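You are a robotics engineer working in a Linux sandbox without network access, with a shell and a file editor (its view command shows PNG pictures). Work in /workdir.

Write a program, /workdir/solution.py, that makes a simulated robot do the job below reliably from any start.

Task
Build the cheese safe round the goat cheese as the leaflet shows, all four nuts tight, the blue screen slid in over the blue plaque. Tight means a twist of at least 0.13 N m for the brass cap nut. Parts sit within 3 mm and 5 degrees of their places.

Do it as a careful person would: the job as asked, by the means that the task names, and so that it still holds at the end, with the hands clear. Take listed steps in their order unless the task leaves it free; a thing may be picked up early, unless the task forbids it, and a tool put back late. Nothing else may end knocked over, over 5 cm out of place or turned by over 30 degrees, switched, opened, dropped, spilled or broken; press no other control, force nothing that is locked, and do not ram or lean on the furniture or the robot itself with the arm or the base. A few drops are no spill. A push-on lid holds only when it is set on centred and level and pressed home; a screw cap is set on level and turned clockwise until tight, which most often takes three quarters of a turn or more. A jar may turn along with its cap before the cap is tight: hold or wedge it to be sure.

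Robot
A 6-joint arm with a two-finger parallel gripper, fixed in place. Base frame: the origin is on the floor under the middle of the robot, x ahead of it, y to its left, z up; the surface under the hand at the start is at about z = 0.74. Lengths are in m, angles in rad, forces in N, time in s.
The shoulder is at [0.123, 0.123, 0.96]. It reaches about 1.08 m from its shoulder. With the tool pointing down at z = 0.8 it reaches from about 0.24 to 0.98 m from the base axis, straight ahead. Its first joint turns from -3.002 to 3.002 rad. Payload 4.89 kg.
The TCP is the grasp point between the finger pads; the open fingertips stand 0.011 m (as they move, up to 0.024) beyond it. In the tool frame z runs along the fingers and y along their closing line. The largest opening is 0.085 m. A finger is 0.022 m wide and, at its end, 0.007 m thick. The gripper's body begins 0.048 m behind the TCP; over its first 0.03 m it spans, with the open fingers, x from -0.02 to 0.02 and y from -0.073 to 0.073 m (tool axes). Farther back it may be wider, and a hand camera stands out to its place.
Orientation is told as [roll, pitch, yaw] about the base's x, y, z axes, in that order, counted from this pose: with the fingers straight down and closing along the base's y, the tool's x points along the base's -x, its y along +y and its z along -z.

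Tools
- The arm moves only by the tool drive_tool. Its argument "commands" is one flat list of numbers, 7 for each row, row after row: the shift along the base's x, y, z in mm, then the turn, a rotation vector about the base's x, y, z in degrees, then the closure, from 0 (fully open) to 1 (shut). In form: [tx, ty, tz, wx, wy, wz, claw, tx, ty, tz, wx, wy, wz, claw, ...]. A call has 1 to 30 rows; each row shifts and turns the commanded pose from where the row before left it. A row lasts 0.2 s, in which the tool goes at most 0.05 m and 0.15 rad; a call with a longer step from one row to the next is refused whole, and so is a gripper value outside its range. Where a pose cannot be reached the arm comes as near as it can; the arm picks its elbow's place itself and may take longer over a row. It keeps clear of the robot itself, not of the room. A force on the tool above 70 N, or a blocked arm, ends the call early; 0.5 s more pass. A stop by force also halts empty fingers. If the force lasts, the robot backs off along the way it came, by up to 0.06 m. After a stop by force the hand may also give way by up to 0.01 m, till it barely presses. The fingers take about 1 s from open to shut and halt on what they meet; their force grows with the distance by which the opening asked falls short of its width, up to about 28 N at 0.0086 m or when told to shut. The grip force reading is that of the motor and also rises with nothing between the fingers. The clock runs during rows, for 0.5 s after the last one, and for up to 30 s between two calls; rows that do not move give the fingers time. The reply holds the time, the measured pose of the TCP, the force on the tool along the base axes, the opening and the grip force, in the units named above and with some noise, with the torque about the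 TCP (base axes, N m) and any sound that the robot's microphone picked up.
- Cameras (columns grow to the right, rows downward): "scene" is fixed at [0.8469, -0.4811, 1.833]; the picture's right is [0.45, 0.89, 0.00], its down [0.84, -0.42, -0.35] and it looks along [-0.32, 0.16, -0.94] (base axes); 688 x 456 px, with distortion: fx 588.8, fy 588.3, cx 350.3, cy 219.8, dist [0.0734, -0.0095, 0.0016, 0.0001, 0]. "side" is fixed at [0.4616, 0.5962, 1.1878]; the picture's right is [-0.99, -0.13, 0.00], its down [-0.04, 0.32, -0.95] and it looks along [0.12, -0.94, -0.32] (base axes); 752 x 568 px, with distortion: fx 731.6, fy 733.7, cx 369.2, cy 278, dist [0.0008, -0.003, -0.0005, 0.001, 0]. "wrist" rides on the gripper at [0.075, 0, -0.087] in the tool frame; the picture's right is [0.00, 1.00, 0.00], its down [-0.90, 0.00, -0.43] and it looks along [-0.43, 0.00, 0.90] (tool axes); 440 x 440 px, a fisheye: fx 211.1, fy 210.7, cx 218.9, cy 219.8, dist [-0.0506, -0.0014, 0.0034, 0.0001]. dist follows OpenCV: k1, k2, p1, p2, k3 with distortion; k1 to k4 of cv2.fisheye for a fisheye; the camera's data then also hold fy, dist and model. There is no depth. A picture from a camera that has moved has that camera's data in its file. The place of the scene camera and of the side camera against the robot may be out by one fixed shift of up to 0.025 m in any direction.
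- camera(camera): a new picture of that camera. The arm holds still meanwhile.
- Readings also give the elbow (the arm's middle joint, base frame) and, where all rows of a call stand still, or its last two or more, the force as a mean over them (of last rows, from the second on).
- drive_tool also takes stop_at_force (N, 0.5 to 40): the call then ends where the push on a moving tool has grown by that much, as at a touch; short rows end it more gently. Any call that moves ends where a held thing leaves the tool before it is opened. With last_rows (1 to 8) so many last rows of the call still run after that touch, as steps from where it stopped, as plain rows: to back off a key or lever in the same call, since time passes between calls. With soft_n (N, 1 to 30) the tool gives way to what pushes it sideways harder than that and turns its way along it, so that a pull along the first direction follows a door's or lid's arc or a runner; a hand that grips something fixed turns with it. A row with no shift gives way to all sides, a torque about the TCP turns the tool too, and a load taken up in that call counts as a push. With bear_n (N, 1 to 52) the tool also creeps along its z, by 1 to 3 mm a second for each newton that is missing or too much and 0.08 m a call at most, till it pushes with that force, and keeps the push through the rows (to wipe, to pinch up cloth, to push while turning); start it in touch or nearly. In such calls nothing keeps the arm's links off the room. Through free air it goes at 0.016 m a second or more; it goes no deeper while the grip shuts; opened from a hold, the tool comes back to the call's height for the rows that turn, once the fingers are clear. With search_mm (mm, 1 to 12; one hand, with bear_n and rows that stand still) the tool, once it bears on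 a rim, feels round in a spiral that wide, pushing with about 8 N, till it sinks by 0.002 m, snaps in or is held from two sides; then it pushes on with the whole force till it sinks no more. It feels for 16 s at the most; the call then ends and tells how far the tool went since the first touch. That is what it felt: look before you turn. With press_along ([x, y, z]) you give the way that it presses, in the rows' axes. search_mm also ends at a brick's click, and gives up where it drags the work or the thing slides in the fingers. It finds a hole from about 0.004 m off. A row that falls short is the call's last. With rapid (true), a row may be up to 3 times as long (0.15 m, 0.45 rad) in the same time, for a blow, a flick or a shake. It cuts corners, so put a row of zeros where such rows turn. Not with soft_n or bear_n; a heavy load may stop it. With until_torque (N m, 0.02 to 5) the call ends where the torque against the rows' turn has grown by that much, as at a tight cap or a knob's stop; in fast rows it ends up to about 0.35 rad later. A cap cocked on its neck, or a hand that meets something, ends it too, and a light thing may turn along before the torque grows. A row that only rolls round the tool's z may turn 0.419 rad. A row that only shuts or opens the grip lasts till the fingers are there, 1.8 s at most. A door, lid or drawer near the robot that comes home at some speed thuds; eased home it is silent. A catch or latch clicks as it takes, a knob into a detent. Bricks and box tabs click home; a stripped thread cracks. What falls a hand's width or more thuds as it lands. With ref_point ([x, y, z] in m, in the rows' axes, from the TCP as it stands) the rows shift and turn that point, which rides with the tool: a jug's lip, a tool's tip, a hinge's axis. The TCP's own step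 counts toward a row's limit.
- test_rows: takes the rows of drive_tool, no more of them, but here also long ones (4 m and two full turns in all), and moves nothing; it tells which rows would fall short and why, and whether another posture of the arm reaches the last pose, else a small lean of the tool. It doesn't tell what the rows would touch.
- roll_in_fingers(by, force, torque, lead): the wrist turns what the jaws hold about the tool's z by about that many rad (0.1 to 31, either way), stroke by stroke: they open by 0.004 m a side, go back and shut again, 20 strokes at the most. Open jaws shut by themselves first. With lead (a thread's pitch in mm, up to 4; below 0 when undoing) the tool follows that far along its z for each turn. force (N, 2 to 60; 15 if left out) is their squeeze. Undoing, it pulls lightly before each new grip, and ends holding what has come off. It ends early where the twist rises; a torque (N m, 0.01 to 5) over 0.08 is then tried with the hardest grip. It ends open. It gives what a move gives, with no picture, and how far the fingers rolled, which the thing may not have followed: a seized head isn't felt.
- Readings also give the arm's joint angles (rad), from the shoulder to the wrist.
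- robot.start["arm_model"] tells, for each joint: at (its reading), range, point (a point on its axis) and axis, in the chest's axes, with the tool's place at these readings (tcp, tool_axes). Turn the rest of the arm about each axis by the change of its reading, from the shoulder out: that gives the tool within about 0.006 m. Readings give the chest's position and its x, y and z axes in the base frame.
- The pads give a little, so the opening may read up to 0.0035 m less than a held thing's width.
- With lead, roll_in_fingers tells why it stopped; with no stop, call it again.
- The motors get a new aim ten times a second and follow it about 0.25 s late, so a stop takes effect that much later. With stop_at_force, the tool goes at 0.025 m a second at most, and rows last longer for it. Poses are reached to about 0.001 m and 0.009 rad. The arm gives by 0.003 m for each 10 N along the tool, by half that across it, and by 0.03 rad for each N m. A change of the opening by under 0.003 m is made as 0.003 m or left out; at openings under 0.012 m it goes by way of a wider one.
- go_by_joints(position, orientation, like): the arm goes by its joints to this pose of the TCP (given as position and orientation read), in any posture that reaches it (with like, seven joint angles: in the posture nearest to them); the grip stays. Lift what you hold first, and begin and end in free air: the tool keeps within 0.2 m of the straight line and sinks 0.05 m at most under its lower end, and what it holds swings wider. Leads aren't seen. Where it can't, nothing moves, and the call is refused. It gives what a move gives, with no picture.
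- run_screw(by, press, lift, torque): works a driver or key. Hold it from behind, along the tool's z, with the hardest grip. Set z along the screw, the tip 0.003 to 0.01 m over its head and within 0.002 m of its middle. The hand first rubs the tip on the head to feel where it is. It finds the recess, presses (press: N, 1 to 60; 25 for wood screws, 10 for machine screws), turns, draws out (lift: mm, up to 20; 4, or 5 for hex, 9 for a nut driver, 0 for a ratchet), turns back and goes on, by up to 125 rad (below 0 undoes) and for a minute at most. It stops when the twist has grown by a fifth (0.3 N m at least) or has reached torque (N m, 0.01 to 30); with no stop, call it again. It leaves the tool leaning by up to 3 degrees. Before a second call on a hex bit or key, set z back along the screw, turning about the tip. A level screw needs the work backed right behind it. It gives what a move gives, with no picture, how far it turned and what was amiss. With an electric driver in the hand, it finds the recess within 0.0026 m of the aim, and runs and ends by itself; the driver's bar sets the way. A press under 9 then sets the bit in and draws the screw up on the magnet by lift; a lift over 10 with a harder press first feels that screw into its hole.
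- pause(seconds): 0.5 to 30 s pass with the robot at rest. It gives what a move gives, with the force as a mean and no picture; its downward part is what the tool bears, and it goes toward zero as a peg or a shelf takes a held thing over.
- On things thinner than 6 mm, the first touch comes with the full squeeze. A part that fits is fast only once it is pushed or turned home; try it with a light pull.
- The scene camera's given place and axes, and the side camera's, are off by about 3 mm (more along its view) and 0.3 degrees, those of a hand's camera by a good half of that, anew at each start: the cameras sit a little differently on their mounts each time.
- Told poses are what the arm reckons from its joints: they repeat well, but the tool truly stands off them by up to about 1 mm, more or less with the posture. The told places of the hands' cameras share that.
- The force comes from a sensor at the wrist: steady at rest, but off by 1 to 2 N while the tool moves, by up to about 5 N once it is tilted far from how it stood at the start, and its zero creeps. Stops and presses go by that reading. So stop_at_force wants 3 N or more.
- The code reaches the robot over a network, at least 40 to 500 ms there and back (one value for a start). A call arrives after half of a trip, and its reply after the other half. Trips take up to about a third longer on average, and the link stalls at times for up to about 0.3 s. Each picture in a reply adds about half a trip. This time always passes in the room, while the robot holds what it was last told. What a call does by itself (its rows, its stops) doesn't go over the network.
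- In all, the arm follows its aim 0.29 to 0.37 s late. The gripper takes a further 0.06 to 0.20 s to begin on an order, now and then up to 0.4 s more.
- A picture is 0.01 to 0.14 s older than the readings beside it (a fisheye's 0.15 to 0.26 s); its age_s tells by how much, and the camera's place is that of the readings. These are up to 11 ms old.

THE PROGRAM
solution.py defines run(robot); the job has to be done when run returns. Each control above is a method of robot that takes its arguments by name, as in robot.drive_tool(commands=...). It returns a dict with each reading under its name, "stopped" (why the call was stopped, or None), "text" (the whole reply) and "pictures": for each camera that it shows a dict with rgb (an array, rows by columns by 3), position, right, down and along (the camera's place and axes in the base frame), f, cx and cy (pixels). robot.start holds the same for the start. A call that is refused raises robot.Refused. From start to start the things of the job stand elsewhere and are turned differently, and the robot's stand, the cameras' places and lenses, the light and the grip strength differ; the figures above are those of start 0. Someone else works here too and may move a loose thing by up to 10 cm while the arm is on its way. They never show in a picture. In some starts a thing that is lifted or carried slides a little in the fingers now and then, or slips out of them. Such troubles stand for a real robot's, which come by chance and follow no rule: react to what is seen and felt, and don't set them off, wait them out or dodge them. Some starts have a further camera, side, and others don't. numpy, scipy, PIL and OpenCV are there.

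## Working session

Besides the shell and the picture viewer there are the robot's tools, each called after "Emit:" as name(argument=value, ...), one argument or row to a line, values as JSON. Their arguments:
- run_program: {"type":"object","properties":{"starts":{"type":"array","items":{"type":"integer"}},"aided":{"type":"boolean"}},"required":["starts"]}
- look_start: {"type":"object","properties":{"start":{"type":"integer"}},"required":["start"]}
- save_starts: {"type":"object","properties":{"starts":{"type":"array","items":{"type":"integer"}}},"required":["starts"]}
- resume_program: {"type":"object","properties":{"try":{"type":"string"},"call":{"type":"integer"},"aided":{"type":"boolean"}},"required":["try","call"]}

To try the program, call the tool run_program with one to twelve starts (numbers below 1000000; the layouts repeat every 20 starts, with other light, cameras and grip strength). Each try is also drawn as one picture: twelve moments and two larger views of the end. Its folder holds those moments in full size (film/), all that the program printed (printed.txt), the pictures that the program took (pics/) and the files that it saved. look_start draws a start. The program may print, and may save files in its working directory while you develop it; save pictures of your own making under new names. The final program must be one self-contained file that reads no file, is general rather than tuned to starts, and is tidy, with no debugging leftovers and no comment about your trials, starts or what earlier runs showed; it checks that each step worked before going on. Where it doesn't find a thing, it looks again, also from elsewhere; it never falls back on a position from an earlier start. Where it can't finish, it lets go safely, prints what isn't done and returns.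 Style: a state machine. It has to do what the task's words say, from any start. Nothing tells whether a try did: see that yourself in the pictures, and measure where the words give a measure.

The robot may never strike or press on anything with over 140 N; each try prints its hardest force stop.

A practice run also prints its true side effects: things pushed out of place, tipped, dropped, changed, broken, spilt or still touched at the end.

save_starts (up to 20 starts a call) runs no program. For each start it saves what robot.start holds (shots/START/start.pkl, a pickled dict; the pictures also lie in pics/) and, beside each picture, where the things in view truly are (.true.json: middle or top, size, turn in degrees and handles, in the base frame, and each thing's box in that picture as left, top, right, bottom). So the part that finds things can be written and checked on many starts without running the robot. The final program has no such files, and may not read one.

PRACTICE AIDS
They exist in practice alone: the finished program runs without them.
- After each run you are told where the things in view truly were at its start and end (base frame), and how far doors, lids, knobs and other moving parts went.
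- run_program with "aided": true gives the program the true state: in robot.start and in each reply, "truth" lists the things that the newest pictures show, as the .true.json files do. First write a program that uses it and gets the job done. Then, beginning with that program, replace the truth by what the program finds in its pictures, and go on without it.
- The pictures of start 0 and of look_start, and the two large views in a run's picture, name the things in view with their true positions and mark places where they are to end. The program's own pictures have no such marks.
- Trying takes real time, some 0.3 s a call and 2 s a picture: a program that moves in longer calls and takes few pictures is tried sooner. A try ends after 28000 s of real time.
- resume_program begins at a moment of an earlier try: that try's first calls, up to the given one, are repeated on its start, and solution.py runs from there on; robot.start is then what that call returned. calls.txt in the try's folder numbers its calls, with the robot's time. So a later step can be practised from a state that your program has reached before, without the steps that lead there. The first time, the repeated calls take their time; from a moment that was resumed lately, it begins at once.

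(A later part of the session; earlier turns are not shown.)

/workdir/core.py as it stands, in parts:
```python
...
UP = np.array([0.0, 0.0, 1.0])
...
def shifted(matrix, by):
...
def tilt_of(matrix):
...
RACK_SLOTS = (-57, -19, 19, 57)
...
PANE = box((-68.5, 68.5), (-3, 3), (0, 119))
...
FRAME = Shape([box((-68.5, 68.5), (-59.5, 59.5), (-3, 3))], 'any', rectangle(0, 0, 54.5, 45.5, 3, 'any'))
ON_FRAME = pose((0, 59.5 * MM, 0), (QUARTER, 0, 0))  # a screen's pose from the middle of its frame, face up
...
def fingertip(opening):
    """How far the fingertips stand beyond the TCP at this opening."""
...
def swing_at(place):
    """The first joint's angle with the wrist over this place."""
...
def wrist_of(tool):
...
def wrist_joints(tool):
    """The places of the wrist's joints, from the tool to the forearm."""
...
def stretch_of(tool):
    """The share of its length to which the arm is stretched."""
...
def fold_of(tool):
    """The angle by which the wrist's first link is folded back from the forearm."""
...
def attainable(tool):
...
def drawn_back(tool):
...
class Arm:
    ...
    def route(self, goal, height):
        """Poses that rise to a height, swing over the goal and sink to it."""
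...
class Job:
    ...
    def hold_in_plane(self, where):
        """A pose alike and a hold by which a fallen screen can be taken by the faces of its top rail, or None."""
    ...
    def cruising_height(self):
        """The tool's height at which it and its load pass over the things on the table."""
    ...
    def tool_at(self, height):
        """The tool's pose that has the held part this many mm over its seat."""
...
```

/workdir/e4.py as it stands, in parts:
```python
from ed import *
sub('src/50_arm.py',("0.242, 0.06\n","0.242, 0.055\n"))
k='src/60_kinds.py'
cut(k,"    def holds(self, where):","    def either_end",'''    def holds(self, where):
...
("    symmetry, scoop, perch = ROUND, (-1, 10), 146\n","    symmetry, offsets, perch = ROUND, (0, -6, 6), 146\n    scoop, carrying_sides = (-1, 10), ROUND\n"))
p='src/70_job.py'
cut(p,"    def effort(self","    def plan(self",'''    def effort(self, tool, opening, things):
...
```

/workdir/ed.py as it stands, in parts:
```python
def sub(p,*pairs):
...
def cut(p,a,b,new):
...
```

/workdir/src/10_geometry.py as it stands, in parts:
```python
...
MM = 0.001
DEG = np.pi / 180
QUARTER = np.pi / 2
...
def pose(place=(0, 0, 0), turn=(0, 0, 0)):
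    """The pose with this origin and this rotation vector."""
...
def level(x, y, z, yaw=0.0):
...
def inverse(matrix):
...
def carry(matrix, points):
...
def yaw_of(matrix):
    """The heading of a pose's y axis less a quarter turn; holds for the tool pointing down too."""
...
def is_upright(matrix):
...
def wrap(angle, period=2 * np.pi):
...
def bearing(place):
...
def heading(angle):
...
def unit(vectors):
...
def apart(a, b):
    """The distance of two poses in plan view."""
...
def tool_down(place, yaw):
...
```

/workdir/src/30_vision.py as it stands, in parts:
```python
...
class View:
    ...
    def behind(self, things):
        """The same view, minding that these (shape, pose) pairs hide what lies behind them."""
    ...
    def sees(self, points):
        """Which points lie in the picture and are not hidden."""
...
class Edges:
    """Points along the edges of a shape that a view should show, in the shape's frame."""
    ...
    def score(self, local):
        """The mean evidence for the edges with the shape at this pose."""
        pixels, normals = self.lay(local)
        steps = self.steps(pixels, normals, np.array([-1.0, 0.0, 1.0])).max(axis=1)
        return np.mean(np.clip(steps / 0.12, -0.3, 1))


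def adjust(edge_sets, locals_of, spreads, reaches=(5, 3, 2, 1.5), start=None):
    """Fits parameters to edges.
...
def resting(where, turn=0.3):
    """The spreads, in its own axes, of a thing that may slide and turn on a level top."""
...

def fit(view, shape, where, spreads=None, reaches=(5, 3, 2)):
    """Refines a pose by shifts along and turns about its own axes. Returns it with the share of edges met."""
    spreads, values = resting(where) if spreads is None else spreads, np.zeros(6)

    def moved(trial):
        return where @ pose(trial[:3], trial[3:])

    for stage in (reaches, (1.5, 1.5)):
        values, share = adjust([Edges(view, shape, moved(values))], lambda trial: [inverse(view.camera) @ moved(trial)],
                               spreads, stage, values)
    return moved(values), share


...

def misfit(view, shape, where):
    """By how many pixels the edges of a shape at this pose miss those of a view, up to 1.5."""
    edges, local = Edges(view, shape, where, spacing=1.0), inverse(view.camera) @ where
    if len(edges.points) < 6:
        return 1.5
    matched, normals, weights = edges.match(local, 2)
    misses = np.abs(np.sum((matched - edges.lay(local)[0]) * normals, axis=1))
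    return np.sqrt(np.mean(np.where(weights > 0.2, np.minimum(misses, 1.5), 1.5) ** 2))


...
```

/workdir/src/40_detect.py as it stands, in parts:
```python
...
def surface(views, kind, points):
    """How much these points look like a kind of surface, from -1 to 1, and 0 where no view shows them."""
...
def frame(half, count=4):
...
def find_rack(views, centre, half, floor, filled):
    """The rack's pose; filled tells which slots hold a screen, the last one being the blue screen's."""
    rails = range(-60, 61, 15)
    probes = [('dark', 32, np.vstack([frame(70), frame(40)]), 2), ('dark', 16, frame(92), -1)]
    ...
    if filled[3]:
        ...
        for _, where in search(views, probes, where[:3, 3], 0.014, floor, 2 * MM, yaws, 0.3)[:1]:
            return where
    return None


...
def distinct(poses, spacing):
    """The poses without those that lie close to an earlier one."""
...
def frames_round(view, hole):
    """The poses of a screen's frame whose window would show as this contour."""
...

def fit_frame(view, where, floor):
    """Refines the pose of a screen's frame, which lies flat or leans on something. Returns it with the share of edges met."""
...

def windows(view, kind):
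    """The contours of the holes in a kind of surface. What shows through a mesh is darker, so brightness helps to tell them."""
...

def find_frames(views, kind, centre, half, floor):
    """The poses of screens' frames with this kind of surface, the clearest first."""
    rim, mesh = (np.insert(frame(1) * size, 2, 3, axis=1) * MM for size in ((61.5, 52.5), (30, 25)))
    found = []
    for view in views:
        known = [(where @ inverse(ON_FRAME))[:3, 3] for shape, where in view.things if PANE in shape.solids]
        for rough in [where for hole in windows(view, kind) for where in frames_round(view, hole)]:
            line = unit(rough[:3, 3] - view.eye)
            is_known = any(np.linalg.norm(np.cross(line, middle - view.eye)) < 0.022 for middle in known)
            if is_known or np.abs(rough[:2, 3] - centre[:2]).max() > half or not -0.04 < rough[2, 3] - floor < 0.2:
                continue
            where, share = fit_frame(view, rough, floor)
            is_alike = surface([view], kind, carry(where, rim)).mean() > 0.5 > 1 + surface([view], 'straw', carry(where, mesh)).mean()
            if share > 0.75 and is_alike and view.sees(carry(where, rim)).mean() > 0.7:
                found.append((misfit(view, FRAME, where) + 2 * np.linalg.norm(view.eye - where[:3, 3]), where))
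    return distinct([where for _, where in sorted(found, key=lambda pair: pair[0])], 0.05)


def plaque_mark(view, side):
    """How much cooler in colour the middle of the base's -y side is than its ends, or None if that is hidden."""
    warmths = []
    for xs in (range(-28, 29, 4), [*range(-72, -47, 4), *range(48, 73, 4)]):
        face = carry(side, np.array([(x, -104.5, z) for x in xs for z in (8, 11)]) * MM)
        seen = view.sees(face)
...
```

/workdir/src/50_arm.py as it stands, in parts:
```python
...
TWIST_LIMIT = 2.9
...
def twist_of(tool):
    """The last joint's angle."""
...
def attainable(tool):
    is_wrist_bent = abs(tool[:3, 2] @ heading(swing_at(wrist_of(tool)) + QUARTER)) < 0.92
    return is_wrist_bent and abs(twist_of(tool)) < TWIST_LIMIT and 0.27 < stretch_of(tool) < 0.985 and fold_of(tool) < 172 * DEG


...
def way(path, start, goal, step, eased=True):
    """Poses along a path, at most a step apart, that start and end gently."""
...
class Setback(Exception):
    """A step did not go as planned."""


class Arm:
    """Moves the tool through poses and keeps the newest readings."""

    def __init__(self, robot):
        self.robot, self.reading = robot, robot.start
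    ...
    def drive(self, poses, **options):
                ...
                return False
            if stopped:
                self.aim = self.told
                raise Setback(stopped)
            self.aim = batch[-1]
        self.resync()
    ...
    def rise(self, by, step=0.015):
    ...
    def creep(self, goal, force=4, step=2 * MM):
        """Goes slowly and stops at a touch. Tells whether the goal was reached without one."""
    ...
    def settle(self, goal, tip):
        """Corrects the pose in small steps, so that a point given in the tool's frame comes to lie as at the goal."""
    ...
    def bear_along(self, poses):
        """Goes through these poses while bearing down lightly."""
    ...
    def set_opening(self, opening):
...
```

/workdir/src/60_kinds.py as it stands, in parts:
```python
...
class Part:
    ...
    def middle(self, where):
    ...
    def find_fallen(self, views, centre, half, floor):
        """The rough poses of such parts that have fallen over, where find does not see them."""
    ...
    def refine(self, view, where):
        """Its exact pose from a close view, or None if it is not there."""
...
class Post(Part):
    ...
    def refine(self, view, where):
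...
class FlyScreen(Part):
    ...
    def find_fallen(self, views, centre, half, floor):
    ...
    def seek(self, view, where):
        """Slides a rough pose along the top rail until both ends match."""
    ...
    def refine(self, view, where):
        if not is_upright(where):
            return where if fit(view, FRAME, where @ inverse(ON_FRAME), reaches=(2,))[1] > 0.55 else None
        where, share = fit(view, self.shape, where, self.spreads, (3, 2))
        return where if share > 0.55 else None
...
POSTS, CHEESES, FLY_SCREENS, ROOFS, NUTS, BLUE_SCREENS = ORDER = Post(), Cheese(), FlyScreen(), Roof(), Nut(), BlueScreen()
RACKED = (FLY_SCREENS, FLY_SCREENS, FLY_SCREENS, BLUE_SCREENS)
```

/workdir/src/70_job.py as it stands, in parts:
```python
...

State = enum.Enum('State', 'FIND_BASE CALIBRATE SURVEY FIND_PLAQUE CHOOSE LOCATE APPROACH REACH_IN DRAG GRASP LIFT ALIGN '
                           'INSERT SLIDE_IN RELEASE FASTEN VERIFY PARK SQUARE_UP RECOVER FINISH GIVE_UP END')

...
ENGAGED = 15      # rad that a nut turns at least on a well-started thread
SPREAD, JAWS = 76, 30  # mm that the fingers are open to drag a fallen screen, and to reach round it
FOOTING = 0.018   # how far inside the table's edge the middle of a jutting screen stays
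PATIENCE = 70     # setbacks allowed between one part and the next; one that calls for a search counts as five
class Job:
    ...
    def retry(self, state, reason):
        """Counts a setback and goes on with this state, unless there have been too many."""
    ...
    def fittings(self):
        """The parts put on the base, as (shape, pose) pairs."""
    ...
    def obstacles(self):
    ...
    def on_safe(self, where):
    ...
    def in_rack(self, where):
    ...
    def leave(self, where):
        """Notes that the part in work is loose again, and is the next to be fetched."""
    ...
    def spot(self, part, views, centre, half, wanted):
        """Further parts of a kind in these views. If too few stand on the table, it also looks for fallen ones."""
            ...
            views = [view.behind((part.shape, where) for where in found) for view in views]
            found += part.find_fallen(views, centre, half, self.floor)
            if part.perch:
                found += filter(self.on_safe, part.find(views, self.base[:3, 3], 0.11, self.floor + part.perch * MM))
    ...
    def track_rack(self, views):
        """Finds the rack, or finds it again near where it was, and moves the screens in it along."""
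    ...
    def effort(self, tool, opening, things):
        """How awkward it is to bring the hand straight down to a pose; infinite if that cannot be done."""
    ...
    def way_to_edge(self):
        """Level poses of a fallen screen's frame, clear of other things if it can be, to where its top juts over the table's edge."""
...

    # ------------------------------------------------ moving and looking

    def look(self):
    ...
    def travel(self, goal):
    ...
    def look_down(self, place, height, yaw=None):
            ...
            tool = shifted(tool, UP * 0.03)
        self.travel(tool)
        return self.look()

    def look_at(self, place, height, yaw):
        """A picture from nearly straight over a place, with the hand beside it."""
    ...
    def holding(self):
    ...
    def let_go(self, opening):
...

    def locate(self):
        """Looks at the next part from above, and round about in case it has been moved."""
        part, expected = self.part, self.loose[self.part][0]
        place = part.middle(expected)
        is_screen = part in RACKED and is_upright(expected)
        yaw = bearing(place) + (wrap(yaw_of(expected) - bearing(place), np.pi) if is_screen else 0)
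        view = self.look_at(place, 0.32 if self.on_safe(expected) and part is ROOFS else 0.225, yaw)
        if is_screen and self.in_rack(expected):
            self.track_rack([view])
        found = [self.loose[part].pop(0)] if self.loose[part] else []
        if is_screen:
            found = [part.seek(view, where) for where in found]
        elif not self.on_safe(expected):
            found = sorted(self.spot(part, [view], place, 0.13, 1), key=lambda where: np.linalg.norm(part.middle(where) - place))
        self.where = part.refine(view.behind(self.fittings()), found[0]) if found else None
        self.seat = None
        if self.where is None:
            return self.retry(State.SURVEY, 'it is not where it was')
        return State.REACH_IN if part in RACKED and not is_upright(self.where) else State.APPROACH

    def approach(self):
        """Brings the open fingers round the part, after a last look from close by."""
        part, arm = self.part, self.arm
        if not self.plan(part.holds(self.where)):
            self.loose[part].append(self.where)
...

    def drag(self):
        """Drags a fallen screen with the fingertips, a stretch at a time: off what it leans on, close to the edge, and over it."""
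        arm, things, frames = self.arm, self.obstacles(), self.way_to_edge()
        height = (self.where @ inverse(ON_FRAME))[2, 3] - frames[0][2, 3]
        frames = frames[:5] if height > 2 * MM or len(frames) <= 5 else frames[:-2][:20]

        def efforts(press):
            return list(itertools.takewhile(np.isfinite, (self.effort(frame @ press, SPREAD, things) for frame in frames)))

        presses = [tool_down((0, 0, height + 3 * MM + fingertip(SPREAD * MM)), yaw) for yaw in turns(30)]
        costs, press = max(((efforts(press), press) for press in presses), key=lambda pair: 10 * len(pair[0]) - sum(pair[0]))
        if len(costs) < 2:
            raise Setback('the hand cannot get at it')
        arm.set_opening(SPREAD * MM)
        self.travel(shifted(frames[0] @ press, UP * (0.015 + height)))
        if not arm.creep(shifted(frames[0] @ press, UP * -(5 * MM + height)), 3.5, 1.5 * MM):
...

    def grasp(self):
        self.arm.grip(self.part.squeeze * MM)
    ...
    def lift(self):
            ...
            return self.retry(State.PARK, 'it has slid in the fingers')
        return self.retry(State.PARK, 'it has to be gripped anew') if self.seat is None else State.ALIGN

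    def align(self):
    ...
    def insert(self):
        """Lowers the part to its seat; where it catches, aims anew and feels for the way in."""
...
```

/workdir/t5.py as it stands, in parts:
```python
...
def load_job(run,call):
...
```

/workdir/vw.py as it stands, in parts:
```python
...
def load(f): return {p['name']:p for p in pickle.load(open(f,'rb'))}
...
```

```bash
cd /workdir && cat devshim.py | head -60; grep -n -i "out of reach" runs/038_start*/log.txt runs/032_start*/log.txt | cut -c1-420 | head -20
```

```text
# ================================================================ DEV
import pickle, time
np.set_printoptions(suppress=True, linewidth=200, precision=2)
class Rec:
    def __init__(s, robot):
        s.r=robot; s.start=robot.start; s.Refused=robot.Refused; s.shots=[]; s.n=0; s.last=robot.start; s.truth=list(robot.start.get('truth',[])); s.tag=''
        s.f=open('log.txt','w')
    def log(s,*a): print(*a,file=s.f,flush=True)
    def __getattr__(s,name):
        def call(**kw):
            s.n+=1
            r=getattr(s.r,name)(**kw)
            if name=='camera':
                p=dict(r['pictures'][kw['camera']]); p['name']='%d'%s.n; p['tag']=s.tag; p['read']={k:v for k,v in r.items() if k!='pictures'}; p['width']=s.last['gripper_width']; p['last']={k:v for k,v in s.last.items() if k!='pictures'}
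                s.shots.append(p)
                if 'truth' in r: s.truth=r['truth']
            elif name!='test_rows':
                s.last=r
                c=kw.get('commands'); o={k:v for k,v in kw.items() if k!='commands'}
                extra=' | '.join(l for l in r['text'].split('\n') if not l.startswith(('time','position','orientation','force:','ft_torque','gripper_','joint','elbow','chest','truth','mean force')))
                extra=extra.replace("the force on the tool changed by as much as was asked; the commanded pose now lies on the row's line, as far along as the tool got",'touch')
                s.log('  #%d'%s.n,name[:5],len(c)//7 if c else '',*o.values(),'z %.1f'%(r['position'][2]*1000),'F',r.get('mean force',r['force']),'w %.1f'%(r['gripper_width']*1000),r['gripper_force'],extra[:500])
            return r
        return call
    def save(s): pickle.dump(s.shots,open('shots.pkl','wb'))
def tp(x): return level(x['centre'][0],x['centre'][1],x['foot_top_z'][0],x['yaw']*DEG)
runs/038_start207/log.txt:14:  #21 drive 11 z 1117.7 F [0.2, 0.2, -0.3] w 85.3 0.1 out of reach, approached as far as the arm can: row 8 (row 8: the arm would meet the robot's body; short by 0.025 m and 0.035 rad)
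runs/038_start207/log.txt:371:  #303 drive 11 z 1119.2 F [0.6, -0.3, 0.1] w 18.1 0.1 out of reach, approached as far as the arm can: row 6 (row 6: the arm would meet the robot's body; short by 0.011 m and 0.017 rad)
runs/038_start207/log.txt:401:  #336 drive 11 z 1118.0 F [0.1, 0.0, 0.1] w 18.8 0.0 out of reach, approached as far as the arm can: row 6 (row 6: the arm would meet the robot's body; short by 0.026 m and 0.035 rad)
runs/038_start208/log.txt:398:  #375 drive 10 z 1118.6 F [0.5, -0.8, -0.2] w 17.9 0.1 out of reach, approached as far as the arm can: row 9 (row 9: the arm would meet the robot's body; short by 0.007 m and 0.017 rad)
runs/038_start215/log.txt:278:  #213 drive 30 z 1031.3 F [-2.6, 1.2, 1.9] w 6.1 26.1 out of reach, approached as far as the arm can: row 8 (row 8: the arm would meet the robot's body; short by 0.008 m and 0.0 rad)
runs/038_start215/log.txt:398:  #305 drive 10 z 1120.3 F [0.0, 0.2, -1.6] w 76.0 0.0 out of reach, approached as far as the arm can: row 7 (row 7: the arm would meet the robot's body; short by 0.012 m and 0.017 rad)
runs/038_start215/log.txt:461:  #368 drive 29 z 959.7 F [-1.8, -0.1, 1.5] w 30.9 0.1 out of reach, approached as far as the arm can: row 19 (row 19: the arm would meet the robot's body; short by 0.003 m and 0.052 rad)
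runs/038_start215/log.txt:478:  #383 drive 10 z 1119.9 F [1.4, -0.1, -1.8] w 18.9 0.1 out of reach, approached as far as the arm can: row 7 (row 7: the arm would meet the robot's body; short by 0.023 m and 0.035 rad)
runs/038_start215/log.txt:493:  #405 drive 10 z 1119.9 F [0.4, -0.2, -1.7] w 18.9 0.0 out of reach, approached as far as the arm can: row 6 (row 6: the arm would meet the robot's body; short by 0.017 m and 0.035 rad)
runs/038_start215/log.txt:714:  #592 drive 10 z 1119.5 F [-0.2, -0.1, -2.2] w 18.1 0.1 out of reach, approached as far as the arm can: row 6 (row 6: the arm would meet the robot's body; short by 0.021 m and 0.035 rad)
runs/038_start215/log.txt:727:  #608 drive 10 z 1121.0 F [0.2, -0.3, -2.4] w 18.1 0.0 out of reach, approached as far as the arm can: row 7 (row 7: the arm would meet the robot's body; short by 0.029 m and 0.052 rad)
runs/038_start215/log.txt:745:  #633 drive 10 z 1120.8 F [0.3, -0.7, -2.2] w 18.1 0.0 out of reach, approached as far as the arm can: row 8 (row 8: the arm would meet the robot's body; short by 0.02 m and 0.035 rad)
runs/038_start215/log.txt:762:  #657 drive 10 z 1120.4 F [-0.6, -0.6, -1.9] w 18.1 0.2 out of reach, approached as far as the arm can: row 9 (row 9: the arm would meet the robot's body; short by 0.009 m and 0.017 rad)
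runs/038_start215/log.txt:813:  #729 drive 10 z 1119.5 F [-0.1, -0.5, -2.1] w 18.1 0.1 out of reach, approached as far as the arm can: row 9 (row 9: the arm would meet the robot's body; short by 0.006 m and 0.017 rad)
runs/032_start1047/log.txt:491:  #382 drive 11 z 1119.1 F [-0.1, 0.2, -0.1] w 30.0 0.1 out of reach, approached as far as the arm can: row 5 (row 5: the arm would meet the robot's body; short by 0.015 m and 0.017 rad)
runs/032_start1047/log.txt:611:  #488 drive 11 z 1119.3 F [-0.6, -0.5, -0.4] w 28.4 0.1 out of reach, approached as far as the arm can: row 6 (row 6: the arm would meet the robot's body; short by 0.006 m and 0.0 rad)
runs/032_start18/log.txt:316:  #249 drive 11 z 1120.1 F [-0.9, -0.2, 0.1] w 18.0 0.1 out of reach, approached as far as the arm can: row 7 (row 7: the arm would meet the robot's body; short by 0.03 m and 0.035 rad)
runs/032_start18/log.txt:331:  #271 drive 11 z 1118.9 F [-0.6, -0.5, 1.0] w 18.0 0.0 out of reach, approached as far as the arm can: row 7 (row 7: the arm would meet the robot's body; short by 0.005 m and 0.0 rad)
runs/032_start18/log.txt:348:  #295 drive 11 z 1119.1 F [-0.6, -1.1, 0.4] w 18.0 0.0 out of reach, approached as far as the arm can: row 9 (row 9: the arm would meet the robot's body; short by 0.021 m and 0.035 rad)
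runs/032_start19/log.txt:580:  #471 drive 11 z 1119.5 F [-0.2, 0.0, 0.6] w 28.6 0.0 out of reach, approached as far as the arm can: row 10 (row 10: the arm would meet the robot's body; short by 0.004 m and 0.0 rad)
```

```bash
cd /workdir && cat > t33.py <<'E'
from t5 import *
for r,c in (('038_start215',213),('038_start215',368)):
    st=pickle.load(open(f'runs/{r}/states.pkl','rb')); k=max(k for k in st if k<c); j=load_job(r,k); print(r,k,pickle.loads(st[k])['_'][0])
    if c==213:
        tool=j.tool_at(0); goal=shifted(tool,UP*max(j.cruising_height()-tool[2,3],0.15))
    else:
        w,h=j.hold_in_plane(j.where); goal=drawn_back(w@h)
    P=j.arm.route(goal,j.cruising_height())
    for i,t in enumerate(P[:26]):
        if i in (range(3,11) if c==213 else range(14,23)): print(i+1,(t[:3,3]*1000).round(),'tilt %.0f swing %.0f stretch %.2f fold %.0f'%(np.degrees(tilt_of(t)),np.degrees(swing_at(wrist_of(t))),stretch_of(t),np.degrees(fold_of(t))),[(x*1000).round() for x in wrist_joints(t)],attainable(t))
E
python3 t33.py; cat runs/039_start15/printed.txt | cut -c1-200 | head -40; ls runs/038_start215/pics | head -3
```

```text
038_start215 212 ALIGN
4 [599. 199. 890.] tilt 90 swing 28 stretch 0.83 fold -59 [array([593., 441., 890.]), array([593., 441., 990.]), array([657., 324., 990.])] True
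5 [599. 199. 927.] tilt 90 swing 28 stretch 0.83 fold -62 [array([593., 441., 927.]), array([ 593.,  441., 1027.]), array([ 657.,  324., 1027.])] True
6 [599. 199. 964.] tilt 90 swing 28 stretch 0.84 fold -66 [array([593., 441., 964.]), array([ 593.,  441., 1064.]), array([ 657.,  324., 1064.])] True
7 [ 599.  199. 1002.] tilt 90 swing 28 stretch 0.85 fold -70 [array([ 593.,  441., 1002.]), array([ 593.,  441., 1102.]), array([ 657.,  324., 1102.])] True
8 [ 599.  199. 1039.] tilt 90 swing 28 stretch 0.86 fold -74 [array([ 593.,  441., 1039.]), array([ 593.,  441., 1139.]), array([ 657.,  324., 1139.])] True
9 [ 599.  199. 1065.] tilt 90 swing 28 stretch 0.87 fold -77 [array([ 593.,  441., 1065.]), array([ 593.,  441., 1165.]), array([ 657.,  324., 1165.])] True
10 [ 599.  199. 1076.] tilt 90 swing 28 stretch 0.87 fold -78 [array([ 593.,  441., 1076.]), array([ 593.,  441., 1176.]), array([ 657.,  324., 1176.])] True
11 [ 599.  197. 1076.] tilt 92 swing 28 stretch 0.86 fold -74 [array([ 593.,  438., 1085.]), array([ 586.,  435., 1185.]), array([ 649.,  317., 1185.])] True
038_start215 367 REACH_IN
15 [599. 211. 960.] tilt 118 swing 27 stretch 0.76 fold -16 [array([ 595.,  425., 1073.]), array([ 527.,  390., 1137.]), array([ 588.,  272., 1137.])] True
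16 [599. 219. 960.] tilt 111 swing 29 stretch 0.78 fold -27 [array([ 595.,  445., 1046.]), array([ 539.,  415., 1123.]), array([ 604.,  298., 1123.])] True
17 [599. 227. 960.] tilt 104 swing 30 stretch 0.81 fold -40 [array([ 595.,  461., 1018.]), array([ 555.,  439., 1107.]), array([ 622.,  323., 1107.])] True
18 [599. 234. 960.] tilt 97 swing 31 stretch 0.84 fold -54 [array([594., 474., 989.]), array([ 574.,  462., 1086.]), array([ 642.,  348., 1086.])] True
19 [598. 240. 960.] tilt 92 swing 31 stretch 0.87 fold -65 [array([594., 481., 969.]), array([ 588.,  478., 1069.]), array([ 657.,  364., 1069.])] True
20 [598. 242. 960.] tilt 90 swing 32 stretch 0.88 fold -69 [array([594., 484., 960.]), array([ 594.,  484., 1060.]), array([ 664.,  370., 1060.])] True
21 [598. 242. 949.] tilt 90 swing 32 stretch 0.87 fold -68 [array([594., 484., 949.]), array([ 594.,  484., 1049.]), array([ 664.,  370., 1049.])] True
22 [598. 242. 924.] tilt 90 swing 32 stretch 0.87 fold -66 [array([594., 484., 924.]), array([ 594.,  484., 1024.]), array([ 664.,  370., 1024.])] True
23 [598. 242. 888.] tilt 90 swing 32 stretch 0.87 fold -62 [array([594., 484., 888.]), array([594., 484., 988.]), array([664., 370., 988.])] True
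{'stopped': None} ['stopped', 'text', 'would fall short', 'truth', 'pictures'] would fall short: row 1, 2, 3, 4, 5, 6, 7, 8, 9, 10, 11, 12, 13, 14, 15, 16, 17, 18, 19, 20, 21, 22, 23, 24, 25, 26, 27, 
{'stopped': None} ['stopped', 'text', 'would fall short', 'truth', 'pictures'] would fall short: row 1, 2, 3, 4, 5, 6, 7, 8, 9, 10, 11, 12, 13, 14, 15, 16, 17, 18, 19, 20, 21, 22, 23, 24, 25, 26, 27, 
0.8 0.3 [-33, -33]
0.8 0.38 [143, -79]
{'stopped': None} ['stopped', 'text', 'would fall short', 'truth', 'pictures'] would fall short: row 27, 28, 29 (row 27: the arm would meet the robot's body; short by 0.015 m and 0.035 rad; no clear p
{'stopped': None} ['stopped', 'text', 'would fall short', 'truth', 'pictures'] would fall short: row 14, 15, 16, 17, 18, 19, 20, 21, 22, 23, 24, 25, 26, 27, 28, 29 (row 14: the arm would meet the robo
0.8 0.5 [137, -87]
0.8 0.65 [137, -100]
0.8 0.8 [130, -142]
0.96 0.3 [52, -79]
0.96 0.38 [59, -79]
0.96 0.5 [137, -96]
0.96 0.65 [137, -96]
0.96 0.8 [130, -117]
1.12 0.3 [52, -79]
1.12 0.38 [52, -79]
1.12 0.5 [137, -96]
1.12 0.65 [137, -96]
1.12 0.8 [117, -117]
{'stopped': None, 'text': 'every row is in reach', 'every row is in reach': '', 'truth': [{'name': 'cheese safe base', 'centre': [0.36, -0.332, 0.817], 'size': [0.208, 0.208, 0.154], 'yaw': 147.0, 'ti
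000_scene.json
000_scene.png
000_side.json
```

```bash
cd /workdir && sed -i 's/,attainable(t))$/,attainable(t),(distances(links_of(t)[3:],[(WRIST,t),(gripper_shape(0.03),t)])*1000).round(), t[:3,0].round(1))/; s/,\[(x\*1000).round() for x in wrist_joints(t)\]//' t33.py && python3 t33.py; sed -n 95,207p src/10_geometry.py
```

```text
038_start215 212 ALIGN
4 [599. 199. 890.] tilt 90 swing 28 stretch 0.83 fold -59 True [ 57.  59.  63.  47.  47.  58.  82. 105. 129. 152. 180. 209. 238. 266.] [-1. -0.  0.]
5 [599. 199. 927.] tilt 90 swing 28 stretch 0.83 fold -62 True [ 57.  59.  63.  47.  47.  56.  77.  98. 119. 142. 169. 196. 222. 249.] [-1. -0.  0.]
6 [599. 199. 964.] tilt 90 swing 28 stretch 0.84 fold -66 True [ 57.  59.  63.  47.  47.  53.  72.  90. 109. 131. 156. 184. 215. 252.] [-1. -0.  0.]
7 [ 599.  199. 1002.] tilt 90 swing 28 stretch 0.85 fold -70 True [ 57.  59.  63.  47.  47.  50.  66.  81.  97. 119. 153. 185. 211. 226.] [-1. -0.  0.]
8 [ 599.  199. 1039.] tilt 90 swing 28 stretch 0.86 fold -74 True [ 57.  59.  63.  47.  47.  47.  60.  72.  86. 120. 152. 173. 186. 198.] [-1. -0.  0.]
9 [ 599.  199. 1065.] tilt 90 swing 28 stretch 0.87 fold -77 True [ 57.  59.  63.  47.  47.  45.  55.  65.  83. 116. 147. 157. 167. 197.] [-1. -0.  0.]
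10 [ 599.  199. 1076.] tilt 90 swing 28 stretch 0.87 fold -78 True [ 57.  59.  63.  47.  47.  44.  53.  62.  84. 117. 141. 150. 159. 199.] [-1. -0.  0.]
11 [ 599.  197. 1076.] tilt 92 swing 28 stretch 0.86 fold -74 True [ 57.  60.  63.  39.  39.  49.  59.  68.  91. 125. 149. 159. 169. 207.] [-1. -0.  0.]
038_start215 367 REACH_IN
15 [599. 211. 960.] tilt 118 swing 27 stretch 0.76 fold -16 True [ 56.  61.  70.  63.  63.  88. 113. 138. 163. 188. 219. 256. 288. 324.] [-1. -0.  0.]
16 [599. 219. 960.] tilt 111 swing 29 stretch 0.78 fold -27 True [ 57.  58.  71.  60.  60.  83. 107. 131. 155. 179. 202. 238. 275. 305.] [-1. -0.  0.]
17 [599. 227. 960.] tilt 104 swing 30 stretch 0.81 fold -40 True [ 55.  60.  70.  54.  54.  76.  98. 120. 142. 164. 186. 218. 254. 285.] [-1. -0.  0.]
18 [599. 234. 960.] tilt 97 swing 31 stretch 0.84 fold -54 True [ 55.  61.  67.  47.  47.  66.  85. 104. 124. 144. 169. 196. 227. 263.] [-1. -0.  0.]
19 [598. 240. 960.] tilt 92 swing 31 stretch 0.87 fold -65 True [ 57.  60.  65.  47.  47.  56.  73.  90. 107. 131. 156. 181. 211. 244.] [-1. -0.  0.]
20 [598. 242. 960.] tilt 90 swing 32 stretch 0.88 fold -69 True [ 57.  59.  65.  54.  54.  51.  67.  83. 101. 125. 149. 173. 205. 231.] [-1. -0.  0.]
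21 [598. 242. 949.] tilt 90 swing 32 stretch 0.87 fold -68 True [ 57.  59.  65.  54.  54.  52.  69.  86. 104. 128. 152. 177. 202. 239.] [-1. -0.  0.]
22 [598. 242. 924.] tilt 90 swing 32 stretch 0.87 fold -66 True [ 57.  59.  65.  54.  54.  53.  72.  91. 110. 135. 161. 187. 210. 233.] [-1. -0.  0.]
23 [598. 242. 888.] tilt 90 swing 32 stretch 0.87 fold -62 True [ 57.  59.  65.  54.  54.  56.  77.  98. 119. 144. 172. 200. 228. 246.] [-1. -0.  0.]
    """A convex body: its bounding planes and its edges."""

    def __init__(self, points):
        self.points = np.asarray(points, float)
        hull = ConvexHull(self.points)
        self.planes, face = np.unique(np.round(hull.equations, 7) + 0.0, axis=0, return_inverse=True)
        face = face.ravel()
        ends, sides = [], []
        for i, j in itertools.product(range(len(face)), range(3)):
            other = hull.neighbors[i, j]
            if other > i and face[i] != face[other]:
                ends.append(self.points[np.delete(hull.simplices[i], j)])
                sides.append((face[i], face[other]))
        self.ends, self.sides = np.array(ends), np.array(sides)

    def outline(self, eye):
        """The edges that bound the body as seen from the eye."""
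        front = self.planes[:, :3] @ eye + self.planes[:, 3] > 0
        return self.ends[front[self.sides[:, 0]] != front[self.sides[:, 1]]]

    def hides(self, eye, points, grow=0.0):
        """Which of the lines from the eye to these points pass through the body."""
        start = self.planes[:, :3] @ eye + self.planes[:, 3] - grow
        slope = (points - eye) @ self.planes[:, :3].T
        cut = -start / np.where(np.abs(slope) < 1e-12, 1e-12, slope)
        enter = np.where(slope < 0, cut, 0).max(axis=1)
        leave = np.where(slope >= 0, cut, 1).min(axis=1)
        return enter < np.minimum(leave, 1)

    def distance(self, points):
        """A lower bound of the points' distances from the body, negative inside."""
        return (points @ self.planes[:, :3].T + self.planes[:, 3]).max(axis=1)


def box(xs, ys, zs):
    """A box between these limits, in mm."""
    return Solid(np.array(list(itertools.product(xs, ys, zs))) * MM)


def prism(half, outline):
    """A body of (y, z) corners that reaches this far to either side along x, in mm."""
    return Solid(np.array([(x, y, z) for x in (-half, half) for y, z in outline]) * MM)


def turned(*rings, corners=16):
    """A body of revolution from (radius, height) pairs, in mm."""
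    angles = np.arange(corners) * 2 * np.pi / corners
    return Solid(np.array([(r * np.cos(a), r * np.sin(a), z) for r, z in rings for a in angles]) * MM)


def polygon(corners, z, contrast):
    """Edges round a level patch whose corners run anticlockwise, in mm."""
    points = np.array([(x, y, z) for x, y in corners]) * MM
    return [(a, b, contrast) for a, b in zip(points, np.roll(points, -1, axis=0))]


def rectangle(x, y, half_x, half_y, z, contrast):
    signs = ((-1, -1), (1, -1), (1, 1), (-1, 1))
    return polygon([(x + i * half_x, y + j * half_y) for i, j in signs], z, contrast)


def circle(x, y, radius, z, contrast):
    angles = np.arange(12) * np.pi / 6
    return polygon(zip(x + 1.03 * radius * np.cos(angles), y + 1.03 * radius * np.sin(angles)), z, contrast)


class Shape:
    """Convex bodies, the contrast of their outline from some height (mm) up, and further edges on their top faces."""

    def __init__(self, solids, contrast=None, marks=(), outline_from=-1):
        self.solids, self.contrast, self.marks, self.outline_from = solids, contrast, list(marks), outline_from * MM
        self.points = np.vstack([solid.points for solid in solids])
        self.middle = (self.points.min(axis=0) + self.points.max(axis=0)) / 2
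        self.radius = np.linalg.norm(self.points - self.middle, axis=1).max()

    def wire(self):
        """Points along all edges."""
        return np.vstack([np.linspace(a, b, int(np.linalg.norm(b - a) / (7 * MM)) + 2) for solid in self.solids for a, b in solid.ends])


def distances(points, things):
    """Lower bounds of the points' distances from the nearest of these (shape, pose) pairs."""
    return np.min([solid.distance(carry(inverse(where), points)) for shape, where in things for solid in shape.solids], axis=0)


def gap(thing, others, enough=0.03):
    """The least distance from a (shape, pose) to any of the others, as far as it is under enough."""
    least = enough
    for other in others:
        if np.linalg.norm(carry(thing[1], thing[0].middle) - carry(other[1], other[0].middle)) < thing[0].radius + other[0].radius + least:
            for (shape, where), (against, there) in ((thing, other), (other, thing)):
                points = carry(inverse(there) @ where, shape.wire)
                points = points[np.linalg.norm(points - against.middle, axis=1) < against.radius + enough]
                if len(points):
                    least = min(least, *(solid.distance(points).min() for solid in against.solids))
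    return least


# ---------------------------------------------------------------- ways over a grid

def cheapest_ways(costs, starts):
    """For each cell of a grid over x, y and heading, the cost of the cheapest way to it and the cell before it on that way.

    The heading wraps round, and changes only along with the place.
    """
    cells = np.arange(costs.size).reshape(costs.shape)
    steps = [step for step in itertools.product((-1, 0, 1), repeat=3) if any(step[:2])]
    targets = np.column_stack([np.roll(cells, step, (0, 1, 2)).ravel() for step in steps])
    weights = costs.ravel()[targets] * np.linalg.norm(steps, axis=1)
    weights[cells[0].ravel()] = weights[cells[:, -1].ravel()] = np.inf
    graph = sparse.csr_matrix((weights.ravel(), targets.ravel(), np.arange(costs.size + 1) * len(steps)))
    return sparse.csgraph.dijkstra(graph, indices=starts, return_predecessors=True, min_only=True)[:2]
```

```bash
cd /workdir && grep -h -i "out of reach" runs/*/log.txt | sed 's/.*(row [0-9]*: //; s/;.*//' | sort | uniq -c; grep -i "out of reach" runs/0[23]*/log.txt | grep -v "z 11[12]" | cut -c1-260 | head; cat ed.py; cat t27.py; sed -n 1,12p src/10_geometry.py
```

```text
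     68 joint 4 at its end (1 is at the shoulder)
     20 joint 6 at its end (1 is at the shoulder)
     34 the arm would meet the robot's body
runs/024_start17/log.txt:  #528 drive 1 z 914.7 F [-1.4, -2.0, -1.1] w 18.9 20.6 out of reach, approached as far as the arm can: row 1 (row 1: joint 6 at its end (1 is at the shoulder); short by 0.001 m and 0.07 rad)
runs/024_start17/log.txt:  #529 drive 1 z 914.7 F [1.2, 0.1, -1.0] w 18.9 20.5 out of reach, approached as far as the arm can: row 1 (row 1: joint 6 at its end (1 is at the shoulder); short by 0.001 m and 0.14 rad)
runs/024_start17/log.txt:  #530 drive 1 z 914.7 F [4.3, 0.1, -0.8] w 18.9 20.7 out of reach, approached as far as the arm can: row 1 (row 1: joint 6 at its end (1 is at the shoulder); short by 0.001 m and 0.14 rad)
runs/024_start17/log.txt:  #531 drive 1 z 914.5 F [5.2, 0.0, -0.6] w 18.9 21.1 out of reach, approached as far as the arm can: row 1 (row 1: joint 6 at its end (1 is at the shoulder); short by 0.001 m and 0.14 rad)
runs/024_start17/log.txt:  #532 drive 1 z 914.5 F [5.5, -0.3, -0.2] w 18.9 20.7 out of reach, approached as far as the arm can: row 1 (row 1: joint 6 at its end (1 is at the shoulder); short by 0.001 m and 0.14 rad)
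runs/024_start17/log.txt:  #533 drive 1 z 914.6 F [5.5, 2.6, -0.3] w 18.9 20.2 out of reach, approached as far as the arm can: row 1 (row 1: joint 6 at its end (1 is at the shoulder); short by 0.001 m and 0.14 rad)
runs/024_start17/log.txt:  #534 drive 1 z 914.5 F [5.6, -0.5, -0.5] w 18.9 20.6 out of reach, approached as far as the arm can: row 1 (row 1: joint 6 at its end (1 is at the shoulder); short by 0.001 m and 0.14 rad)
runs/024_start17/log.txt:  #535 drive 1 z 914.6 F [5.6, 2.2, 0.2] w 18.9 20.6 out of reach, approached as far as the arm can: row 1 (row 1: joint 6 at its end (1 is at the shoulder); short by 0.001 m and 0.14 rad)
runs/024_start17/log.txt:  #545 drive 1 z 916.1 F [0.8, -2.5, -0.8] w 18.9 21.0 out of reach, approached as far as the arm can: row 1 (row 1: joint 6 at its end (1 is at the shoulder); short by 0.001 m and 0.087 rad)
runs/024_start17/log.txt:  #546 drive 1 z 916.1 F [3.7, 0.3, -1.0] w 18.9 21.3 out of reach, approached as far as the arm can: row 1 (row 1: joint 6 at its end (1 is at the shoulder); short by 0.001 m and 0.087 rad)
def sub(p,*pairs):
    s=open(p).read()
    for a,b in pairs:
        assert s.count(a)==1,(p,a,s.count(a))
        s=s.replace(a,b)
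    open(p,'w').write(s)
def cut(p,a,b,new):
    s=open(p).read(); i=s.index(a); j=s.index(b,i); open(p,'w').write(s[:i]+new+s[j:])
from t5 import *
j=load_job('032_start18',242); S=shots('032_start18'); V=[view_of(S[n]) for n in ('244','246','248')]
j.table=find_table(V,j.base[:3,3],j.floor); print(six(j.table))
t0=time.time(); r=j.spot(FLY_SCREENS,V,j.base[:3,3],0.65,1); print([six(w) for w in r],time.time()-t0)
j.where=j.spot(FLY_SCREENS,[view_of(S['242'])],r[0][:3,3],0.13,1)[0]; print(j.hold_in_plane(j.where))
T=pickle.load(open('tables.pkl','rb'))
def show(j):
    t0=time.time(); fr=j.way_to_edge(); e,h=j.hold_in_plane(fr[-1]@ON_FRAME)
    print('%.1fs'%(time.time()-t0),len(fr),[tuple((np.r_[(inverse(j.table)@f)[:2,3]*1000,np.degrees(yaw_of(inverse(j.table)@f))]).round().astype(int).tolist()) for f in fr[::max(1,len(fr)//5)]+fr[-1:]],'hold x %.0f lean %.0f'%(h[0,3]*1000,np.degrees(lean_of(h)[1])))
show(j)
for n in (8,10,15,5,7):
  r=T[n][1]; st=pickle.load(open(f'runs/{r}/states.pkl','rb'))
  c=[k for k in st if pickle.loads(st[k])['_'][:2]==('ALIGN',2)][0]
  j=load_job(r,c); j.table=T[n][0]; j.held=None
  for part in (FLY_SCREENS,BLUE_SCREENS):
    j.part=part; p=(j.rack[:3,3]+j.base[:3,3])/2*0.85; j.where=level(p[0],p[1],j.floor+0.003,n)@ON_FRAME; print(n,end=' '); show(j)
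import copy
import enum
import functools
import itertools

import cv2
import numpy as np
from scipy import ndimage, sparse
from scipy.spatial import ConvexHull
from scipy.spatial.transform import Rotation

MM = 0.001
```

```bash
cd /workdir && cp -r src old/src_c10a && cat > e1.py <<'E'
from ed import *
sub('src/10_geometry.py',('import copy\n','import contextlib\nimport copy\n'))
cut('src/30_vision.py','def fit(view, shape','def misfit(','''def fit_jointly(views, shape, where, spreads, *stages):
    """Refines a pose by shifts along and turns about its own axes. Returns it with the share of edges met."""
    values = np.zeros(6)

    def moved(trial):
        return where @ pose(trial[:3], trial[3:])

    for reaches in stages:
        values, share = adjust([Edges(view, shape, moved(values)) for view in views],
                               lambda trial: [inverse(view.camera) @ moved(trial) for view in views], spreads, reaches, values)
    return moved(values), share


def fit(view, shape, where, spreads=None, reaches=(5, 3, 2)):
    """The same for one view. Without spreads, the thing rests on a level top."""
    return fit_jointly([view], shape, where, resting(where) if spreads is None else spreads, reaches, (1.5, 1.5))


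def fit_level(views, shape, rough):
    """The same for the place and the heading of a large thing."""
    return fit_jointly(views, shape, rough, resting(rough, 0.1), (9, 7, 5, 3), (3, 2, 1.5))


def evidence(view, shape, where):
    """How strongly a view shows the edges of a shape at this pose."""
    return Edges(view, shape, where).score(inverse(view.camera) @ where)


''')
sub('src/30_vision.py',('''        """The mean evidence for the edges with the shape at this pose."""
''','''        """The mean evidence for the edges with the shape at this pose."""
        if len(self.points) < 6:
            return -1.0
'''))
cut('src/40_detect.py','def fit_frame(','def windows(','''def fit_frame(views, where, floor):
    """Refines the pose of a screen's frame, which lies flat or leans on something. Returns it with the share of edges met."""
    stages = (5, 4, 3, 2), (1.5, 1.5)
    where, share = fit_jointly(views, FRAME, where, (5 * MM, 5 * MM, 10 * MM, 0.1, 0.1, 0.05), *stages)
    if tilt_of(where) < 5 * DEG and where[2, 3] < floor + 12 * MM:
        where = level(*where[:2, 3], floor + 3 * MM, yaw_of(where))
        return fit_jointly(views, FRAME, where, resting(where), *stages)
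    return where, share


''')
cut('src/40_detect.py','def find_frames(','def plaque_mark(','''def find_frames(views, kind, centre, half, floor):
    """The poses of screens' frames with this kind of surface, the clearest first. One view can mislead, so others have to agree."""
    rim, mesh = (np.insert(frame(1) * size, 2, 3, axis=1) * MM for size in ((61.5, 52.5), (30, 25)))
    found = []
    for view in views:
        known = [(where @ inverse(ON_FRAME))[:3, 3] for shape, where in view.things if PANE in shape.solids]
        for rough in [where for hole in windows(view, kind) for where in frames_round(view, hole)]:
            line = unit(rough[:3, 3] - view.eye)
            is_known = any(np.linalg.norm(np.cross(line, middle - view.eye)) < 0.022 for middle in known)
            if is_known or np.abs(rough[:2, 3] - centre[:2]).max() > half or not -0.04 < rough[2, 3] - floor < 0.2:
                continue
            where, share = fit_frame([view], rough, floor)
            is_alike = surface([view], kind, carry(where, rim)).mean() > 0.5 > 1 + surface([view], 'straw', carry(where, mesh)).mean()
            if share > 0.7 and is_alike and view.sees(carry(where, rim)).mean() > 0.7:
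                showing = [other for other in views if other is not view and other.sees(carry(where, rim)).mean() > 0.5]
                showing.sort(key=lambda other: np.linalg.norm(other.eye - where[:3, 3]))
                where, share = fit_frame([view] + showing[:2], where, floor)
                if share > 0.65:
                    found.append((share - 0.3 * (not showing) - np.linalg.norm(view.eye - where[:3, 3]) / 2, where))
    return distinct([where for _, where in sorted(found, key=lambda pair: -pair[0])], 0.05)


''')
sub('src/50_arm.py',
('''    is_wrist_bent = abs(tool[:3, 2] @ heading(swing_at(wrist_of(tool)) + QUARTER)) < 0.92
    return is_wrist_bent and abs(twist_of(tool)) < TWIST_LIMIT and 0.27 < stretch_of(tool) < 0.985 and fold_of(tool) < 172 * DEG
''','''    is_wrist_bent = -0.75 < tool[:3, 2] @ heading(swing_at(wrist_of(tool)) + QUARTER) < 0.92
    return is_wrist_bent and abs(twist_of(tool)) < TWIST_LIMIT and 0.2 < stretch_of(tool) < 0.985 and fold_of(tool) < 172 * DEG
'''),
('''    """A step did not go as planned."""

''','''    """A step did not go as planned."""


class OutOfReach(Setback):
    """The arm came only part of the way."""

'''),
('''            if stopped:
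                self.aim = self.told
                raise Setback(stopped)
''','''            if stopped or 'out of reach' in self.reading['text']:
                self.aim = self.told
                raise Setback(stopped) if stopped else OutOfReach('a pose is out of reach')
'''))
sub('src/70_job.py',
("'FIND_BASE CALIBRATE SURVEY FIND_PLAQUE CHOOSE LOCATE APPROACH REACH_IN DRAG GRASP LIFT ALIGN '\n                           'INSERT","'FIND_BASE CALIBRATE SURVEY FIND_PLAQUE CHOOSE LOCATE APPROACH REACH_IN DRAG GRASP LIFT SHIFT '\n                           'ALIGN INSERT"),
("SPREAD, JAWS = 76, 30  # mm that the fingers are open to drag a fallen screen, and to reach round it\n",
 "PRESSES = ((76, 0), (10, 0), (10, 25), (10, -25))  # the fingers' opening (mm) and lean (degrees) to drag a fallen screen\nJAWS = 30         # mm that they are open to reach round it\n"),
("            found += part.find_fallen(views, centre, half, self.floor)\n","            found += part.find_fallen(views, centre, half, self.floor)[:max(wanted, 1) if part in RACKED else None]\n"),
('''        self.travel(tool)
        return self.look()
''','''        with contextlib.suppress(OutOfReach):
            self.travel(tool)
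        return self.look()
'''),
('''        return self.retry(State.PARK, 'it has to be gripped anew') if self.seat is None else State.ALIGN
''','''        if self.seat is not None:
            return State.ALIGN
        return State.SHIFT if self.part in RACKED and self.in_rack(self.where) else self.retry(State.PARK, 'it has to be gripped anew')

    def shift(self):
        """Moves a screen to the next slot of the rack, where the hand has room to take it by its middle."""
        arm, part = self.arm, self.part
        goal = self.where @ level(0, np.sign(self.where[:3, 1] @ self.rack[:3, 1]) * (RACK_SLOTS[0] - RACK_SLOTS[1]) * MM, 0)
        is_free = self.in_rack(goal) and all(apart(goal, other) > 0.019 for other in self.loose[part])
        for nudge in part.nudges[:5] if is_free else ():
            tool = goal @ level(*np.multiply(nudge, MM), 0) @ inverse(self.held)
            arm.rise(0.045 - (arm.aim - tool)[2, 3], 5 * MM)
            if not arm.creep(shifted(tool, UP * 0.045), 3.5, 5 * MM):
                break
            arm.settle(shifted(tool, UP * 0.045), self.held[:3, 3])
            arm.creep(shifted(arm.aim, UP * -0.047), 3.5, 2 * MM)
            if (arm.told - tool)[2, 3] < 0.015 and self.holding():
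                self.let_go(part.wide)
                self.leave(goal)
                return State.LOCATE
        raise Setback('it does not go into the next slot')
'''))
cut('src/70_job.py','    def drag(self):','    def grasp(self):','''    def drag(self):
        """Drags a fallen screen with the fingertips, a stretch at a time: off what it leans on, close to the edge, and over it."""
        arm, frames = self.arm, self.way_to_edge()
        height = (self.where @ inverse(ON_FRAME))[2, 3] - frames[0][2, 3]
        frames, spread, press = self.way_to_press(frames[:5] if height > 2 * MM or len(frames) <= 5 else frames[:-2][:20], height)
        arm.set_opening(spread * MM)
        self.travel(shifted(frames[0] @ press, UP * (0.015 + height)))
        if not arm.creep(shifted(frames[0] @ press, UP * -(8 * MM + height)), 3.5, 1.5 * MM):
            press = inverse(frames[0]) @ arm.aim
            arm.bear_along([tool for a, b in zip(frames, frames[1:]) for tool in way(between, a @ press, b @ press, 0.015, eased=False)])
        self.let_go(spread + 6)
        self.leave(frames[-1] @ inverse(frames[0]) @ self.where)
        return self.retry(State.LOCATE, 'it has to be dragged to the edge of the table')

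''')
sub('src/70_job.py',('''    # ------------------------------------------------ moving and looking
''','''    def way_to_press(self, frames, height):
        """The frames through which the fingertips can press on a screen's middle, their opening and the tool's pose on the frame."""
        things = self.obstacles()
        for spread, lean in PRESSES:
            stretch = frames if spread > JAWS else frames[:5]
            tips = pose(turn=(0, lean * DEG, 0)) @ pose((0, 0, -fingertip(spread * MM)))
            options = [(list(itertools.takewhile(np.isfinite, (self.effort(frame @ press, spread, things) for frame in stretch))), press)
                       for yaw in turns(30) for press in [tool_down((0, 0, height + (3 + abs(lean) / 5) * MM), yaw) @ tips]]
            costs, press = max(options, key=lambda option: 10 * len(option[0]) - sum(option[0]))
            if len(costs) >= 2:
                return frames[:len(costs)], spread, press
        raise Setback('the hand cannot get at it')

    # ------------------------------------------------ moving and looking
'''))
cut('src/70_job.py','    def locate(self):','    def approach(self):','''    def locate(self):
        """Looks at the next part from above, and round about in case it has been moved. A fallen screen is looked at from two places."""
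        part, expected = self.part, self.loose[self.part][0]
        place = part.middle(expected)
        is_screen, stations = part in RACKED and is_upright(expected), [place]
        yaw = bearing(place) + (wrap(yaw_of(expected) - bearing(place), np.pi) if is_screen else 0)
        if part in RACKED and not is_screen:
            face = expected[:3, 1] * np.sign(expected[2, 1])
            stations = [place + 0.12 * face + side * heading(yaw + QUARTER) for side in (-0.05, 0.05)]
        views = [self.look_at(station, 0.32 if self.on_safe(expected) and part is ROOFS else 0.225, yaw) for station in stations]
        if is_screen and self.in_rack(expected):
            self.track_rack(views)
        found = [self.loose[part].pop(0)] if self.loose[part] else []
        if is_screen:
            found = [part.seek(views[0], where) for where in found]
        elif part in RACKED or not self.on_safe(expected):
            found = sorted(self.spot(part, views, place, 0.13, 1), key=lambda where: np.linalg.norm(part.middle(where) - place))
        self.where = part.refine(views[0].behind(self.fittings()), found[0]) if found else None
        self.seat = None
        if self.where is None:
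            return self.retry(State.SURVEY, 'it is not where it was')
        return State.REACH_IN if part in RACKED and not is_upright(self.where) else State.APPROACH

''')
sub('src/60_kinds.py',('''            return where if fit(view, FRAME, where @ inverse(ON_FRAME), reaches=(2,))[1] > 0.55 else None
''','''            return where
'''))
E
python3 e1.py && ./build.sh && python3 -c "import core" && grep -n "SPREAD" src/*.py; grep -n "SURVEY:\|LOCATE:" runs/038_start207/log.txt | sed -n 8,30p | tr '\n' ' '
```

```text
257:== LOCATE:fly screen call 211 t 434 290:== LOCATE:fly screen call 237 t 483 322:== LOCATE:fly screen call 262 t 532 355:== LOCATE:fly screen call 286 t 580 358:== SURVEY:fly screen call 288 t 584 364:== LOCATE:fly screen call 294 t 594 367:== SURVEY:fly screen call 296 t 600 381:== LOCATE:fly screen call 318 t 640 394:== LOCATE:fly screen call 327 t 668 397:== SURVEY:fly screen call 329 t 674 411:== LOCATE:fly screen call 351 t 713 424:== LOCATE:fly screen call 358 t 732 436:== LOCATE:fly screen call 364 t 743 448:== LOCATE:fly screen call 370 t 754 460:== LOCATE:fly screen call 376 t 765 472:== LOCATE:fly screen call 382 t 776 484:== LOCATE:fly screen call 388 t 788 496:== LOCATE:fly screen call 394 t 798 508:== LOCATE:fly screen call 400 t 809 520:== LOCATE:fly screen call 406 t 820 532:== LOCATE:fly screen call 412 t 831 544:== LOCATE:fly screen call 418 t 842 556:== LOCATE:fly screen call 424 t 853 
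```

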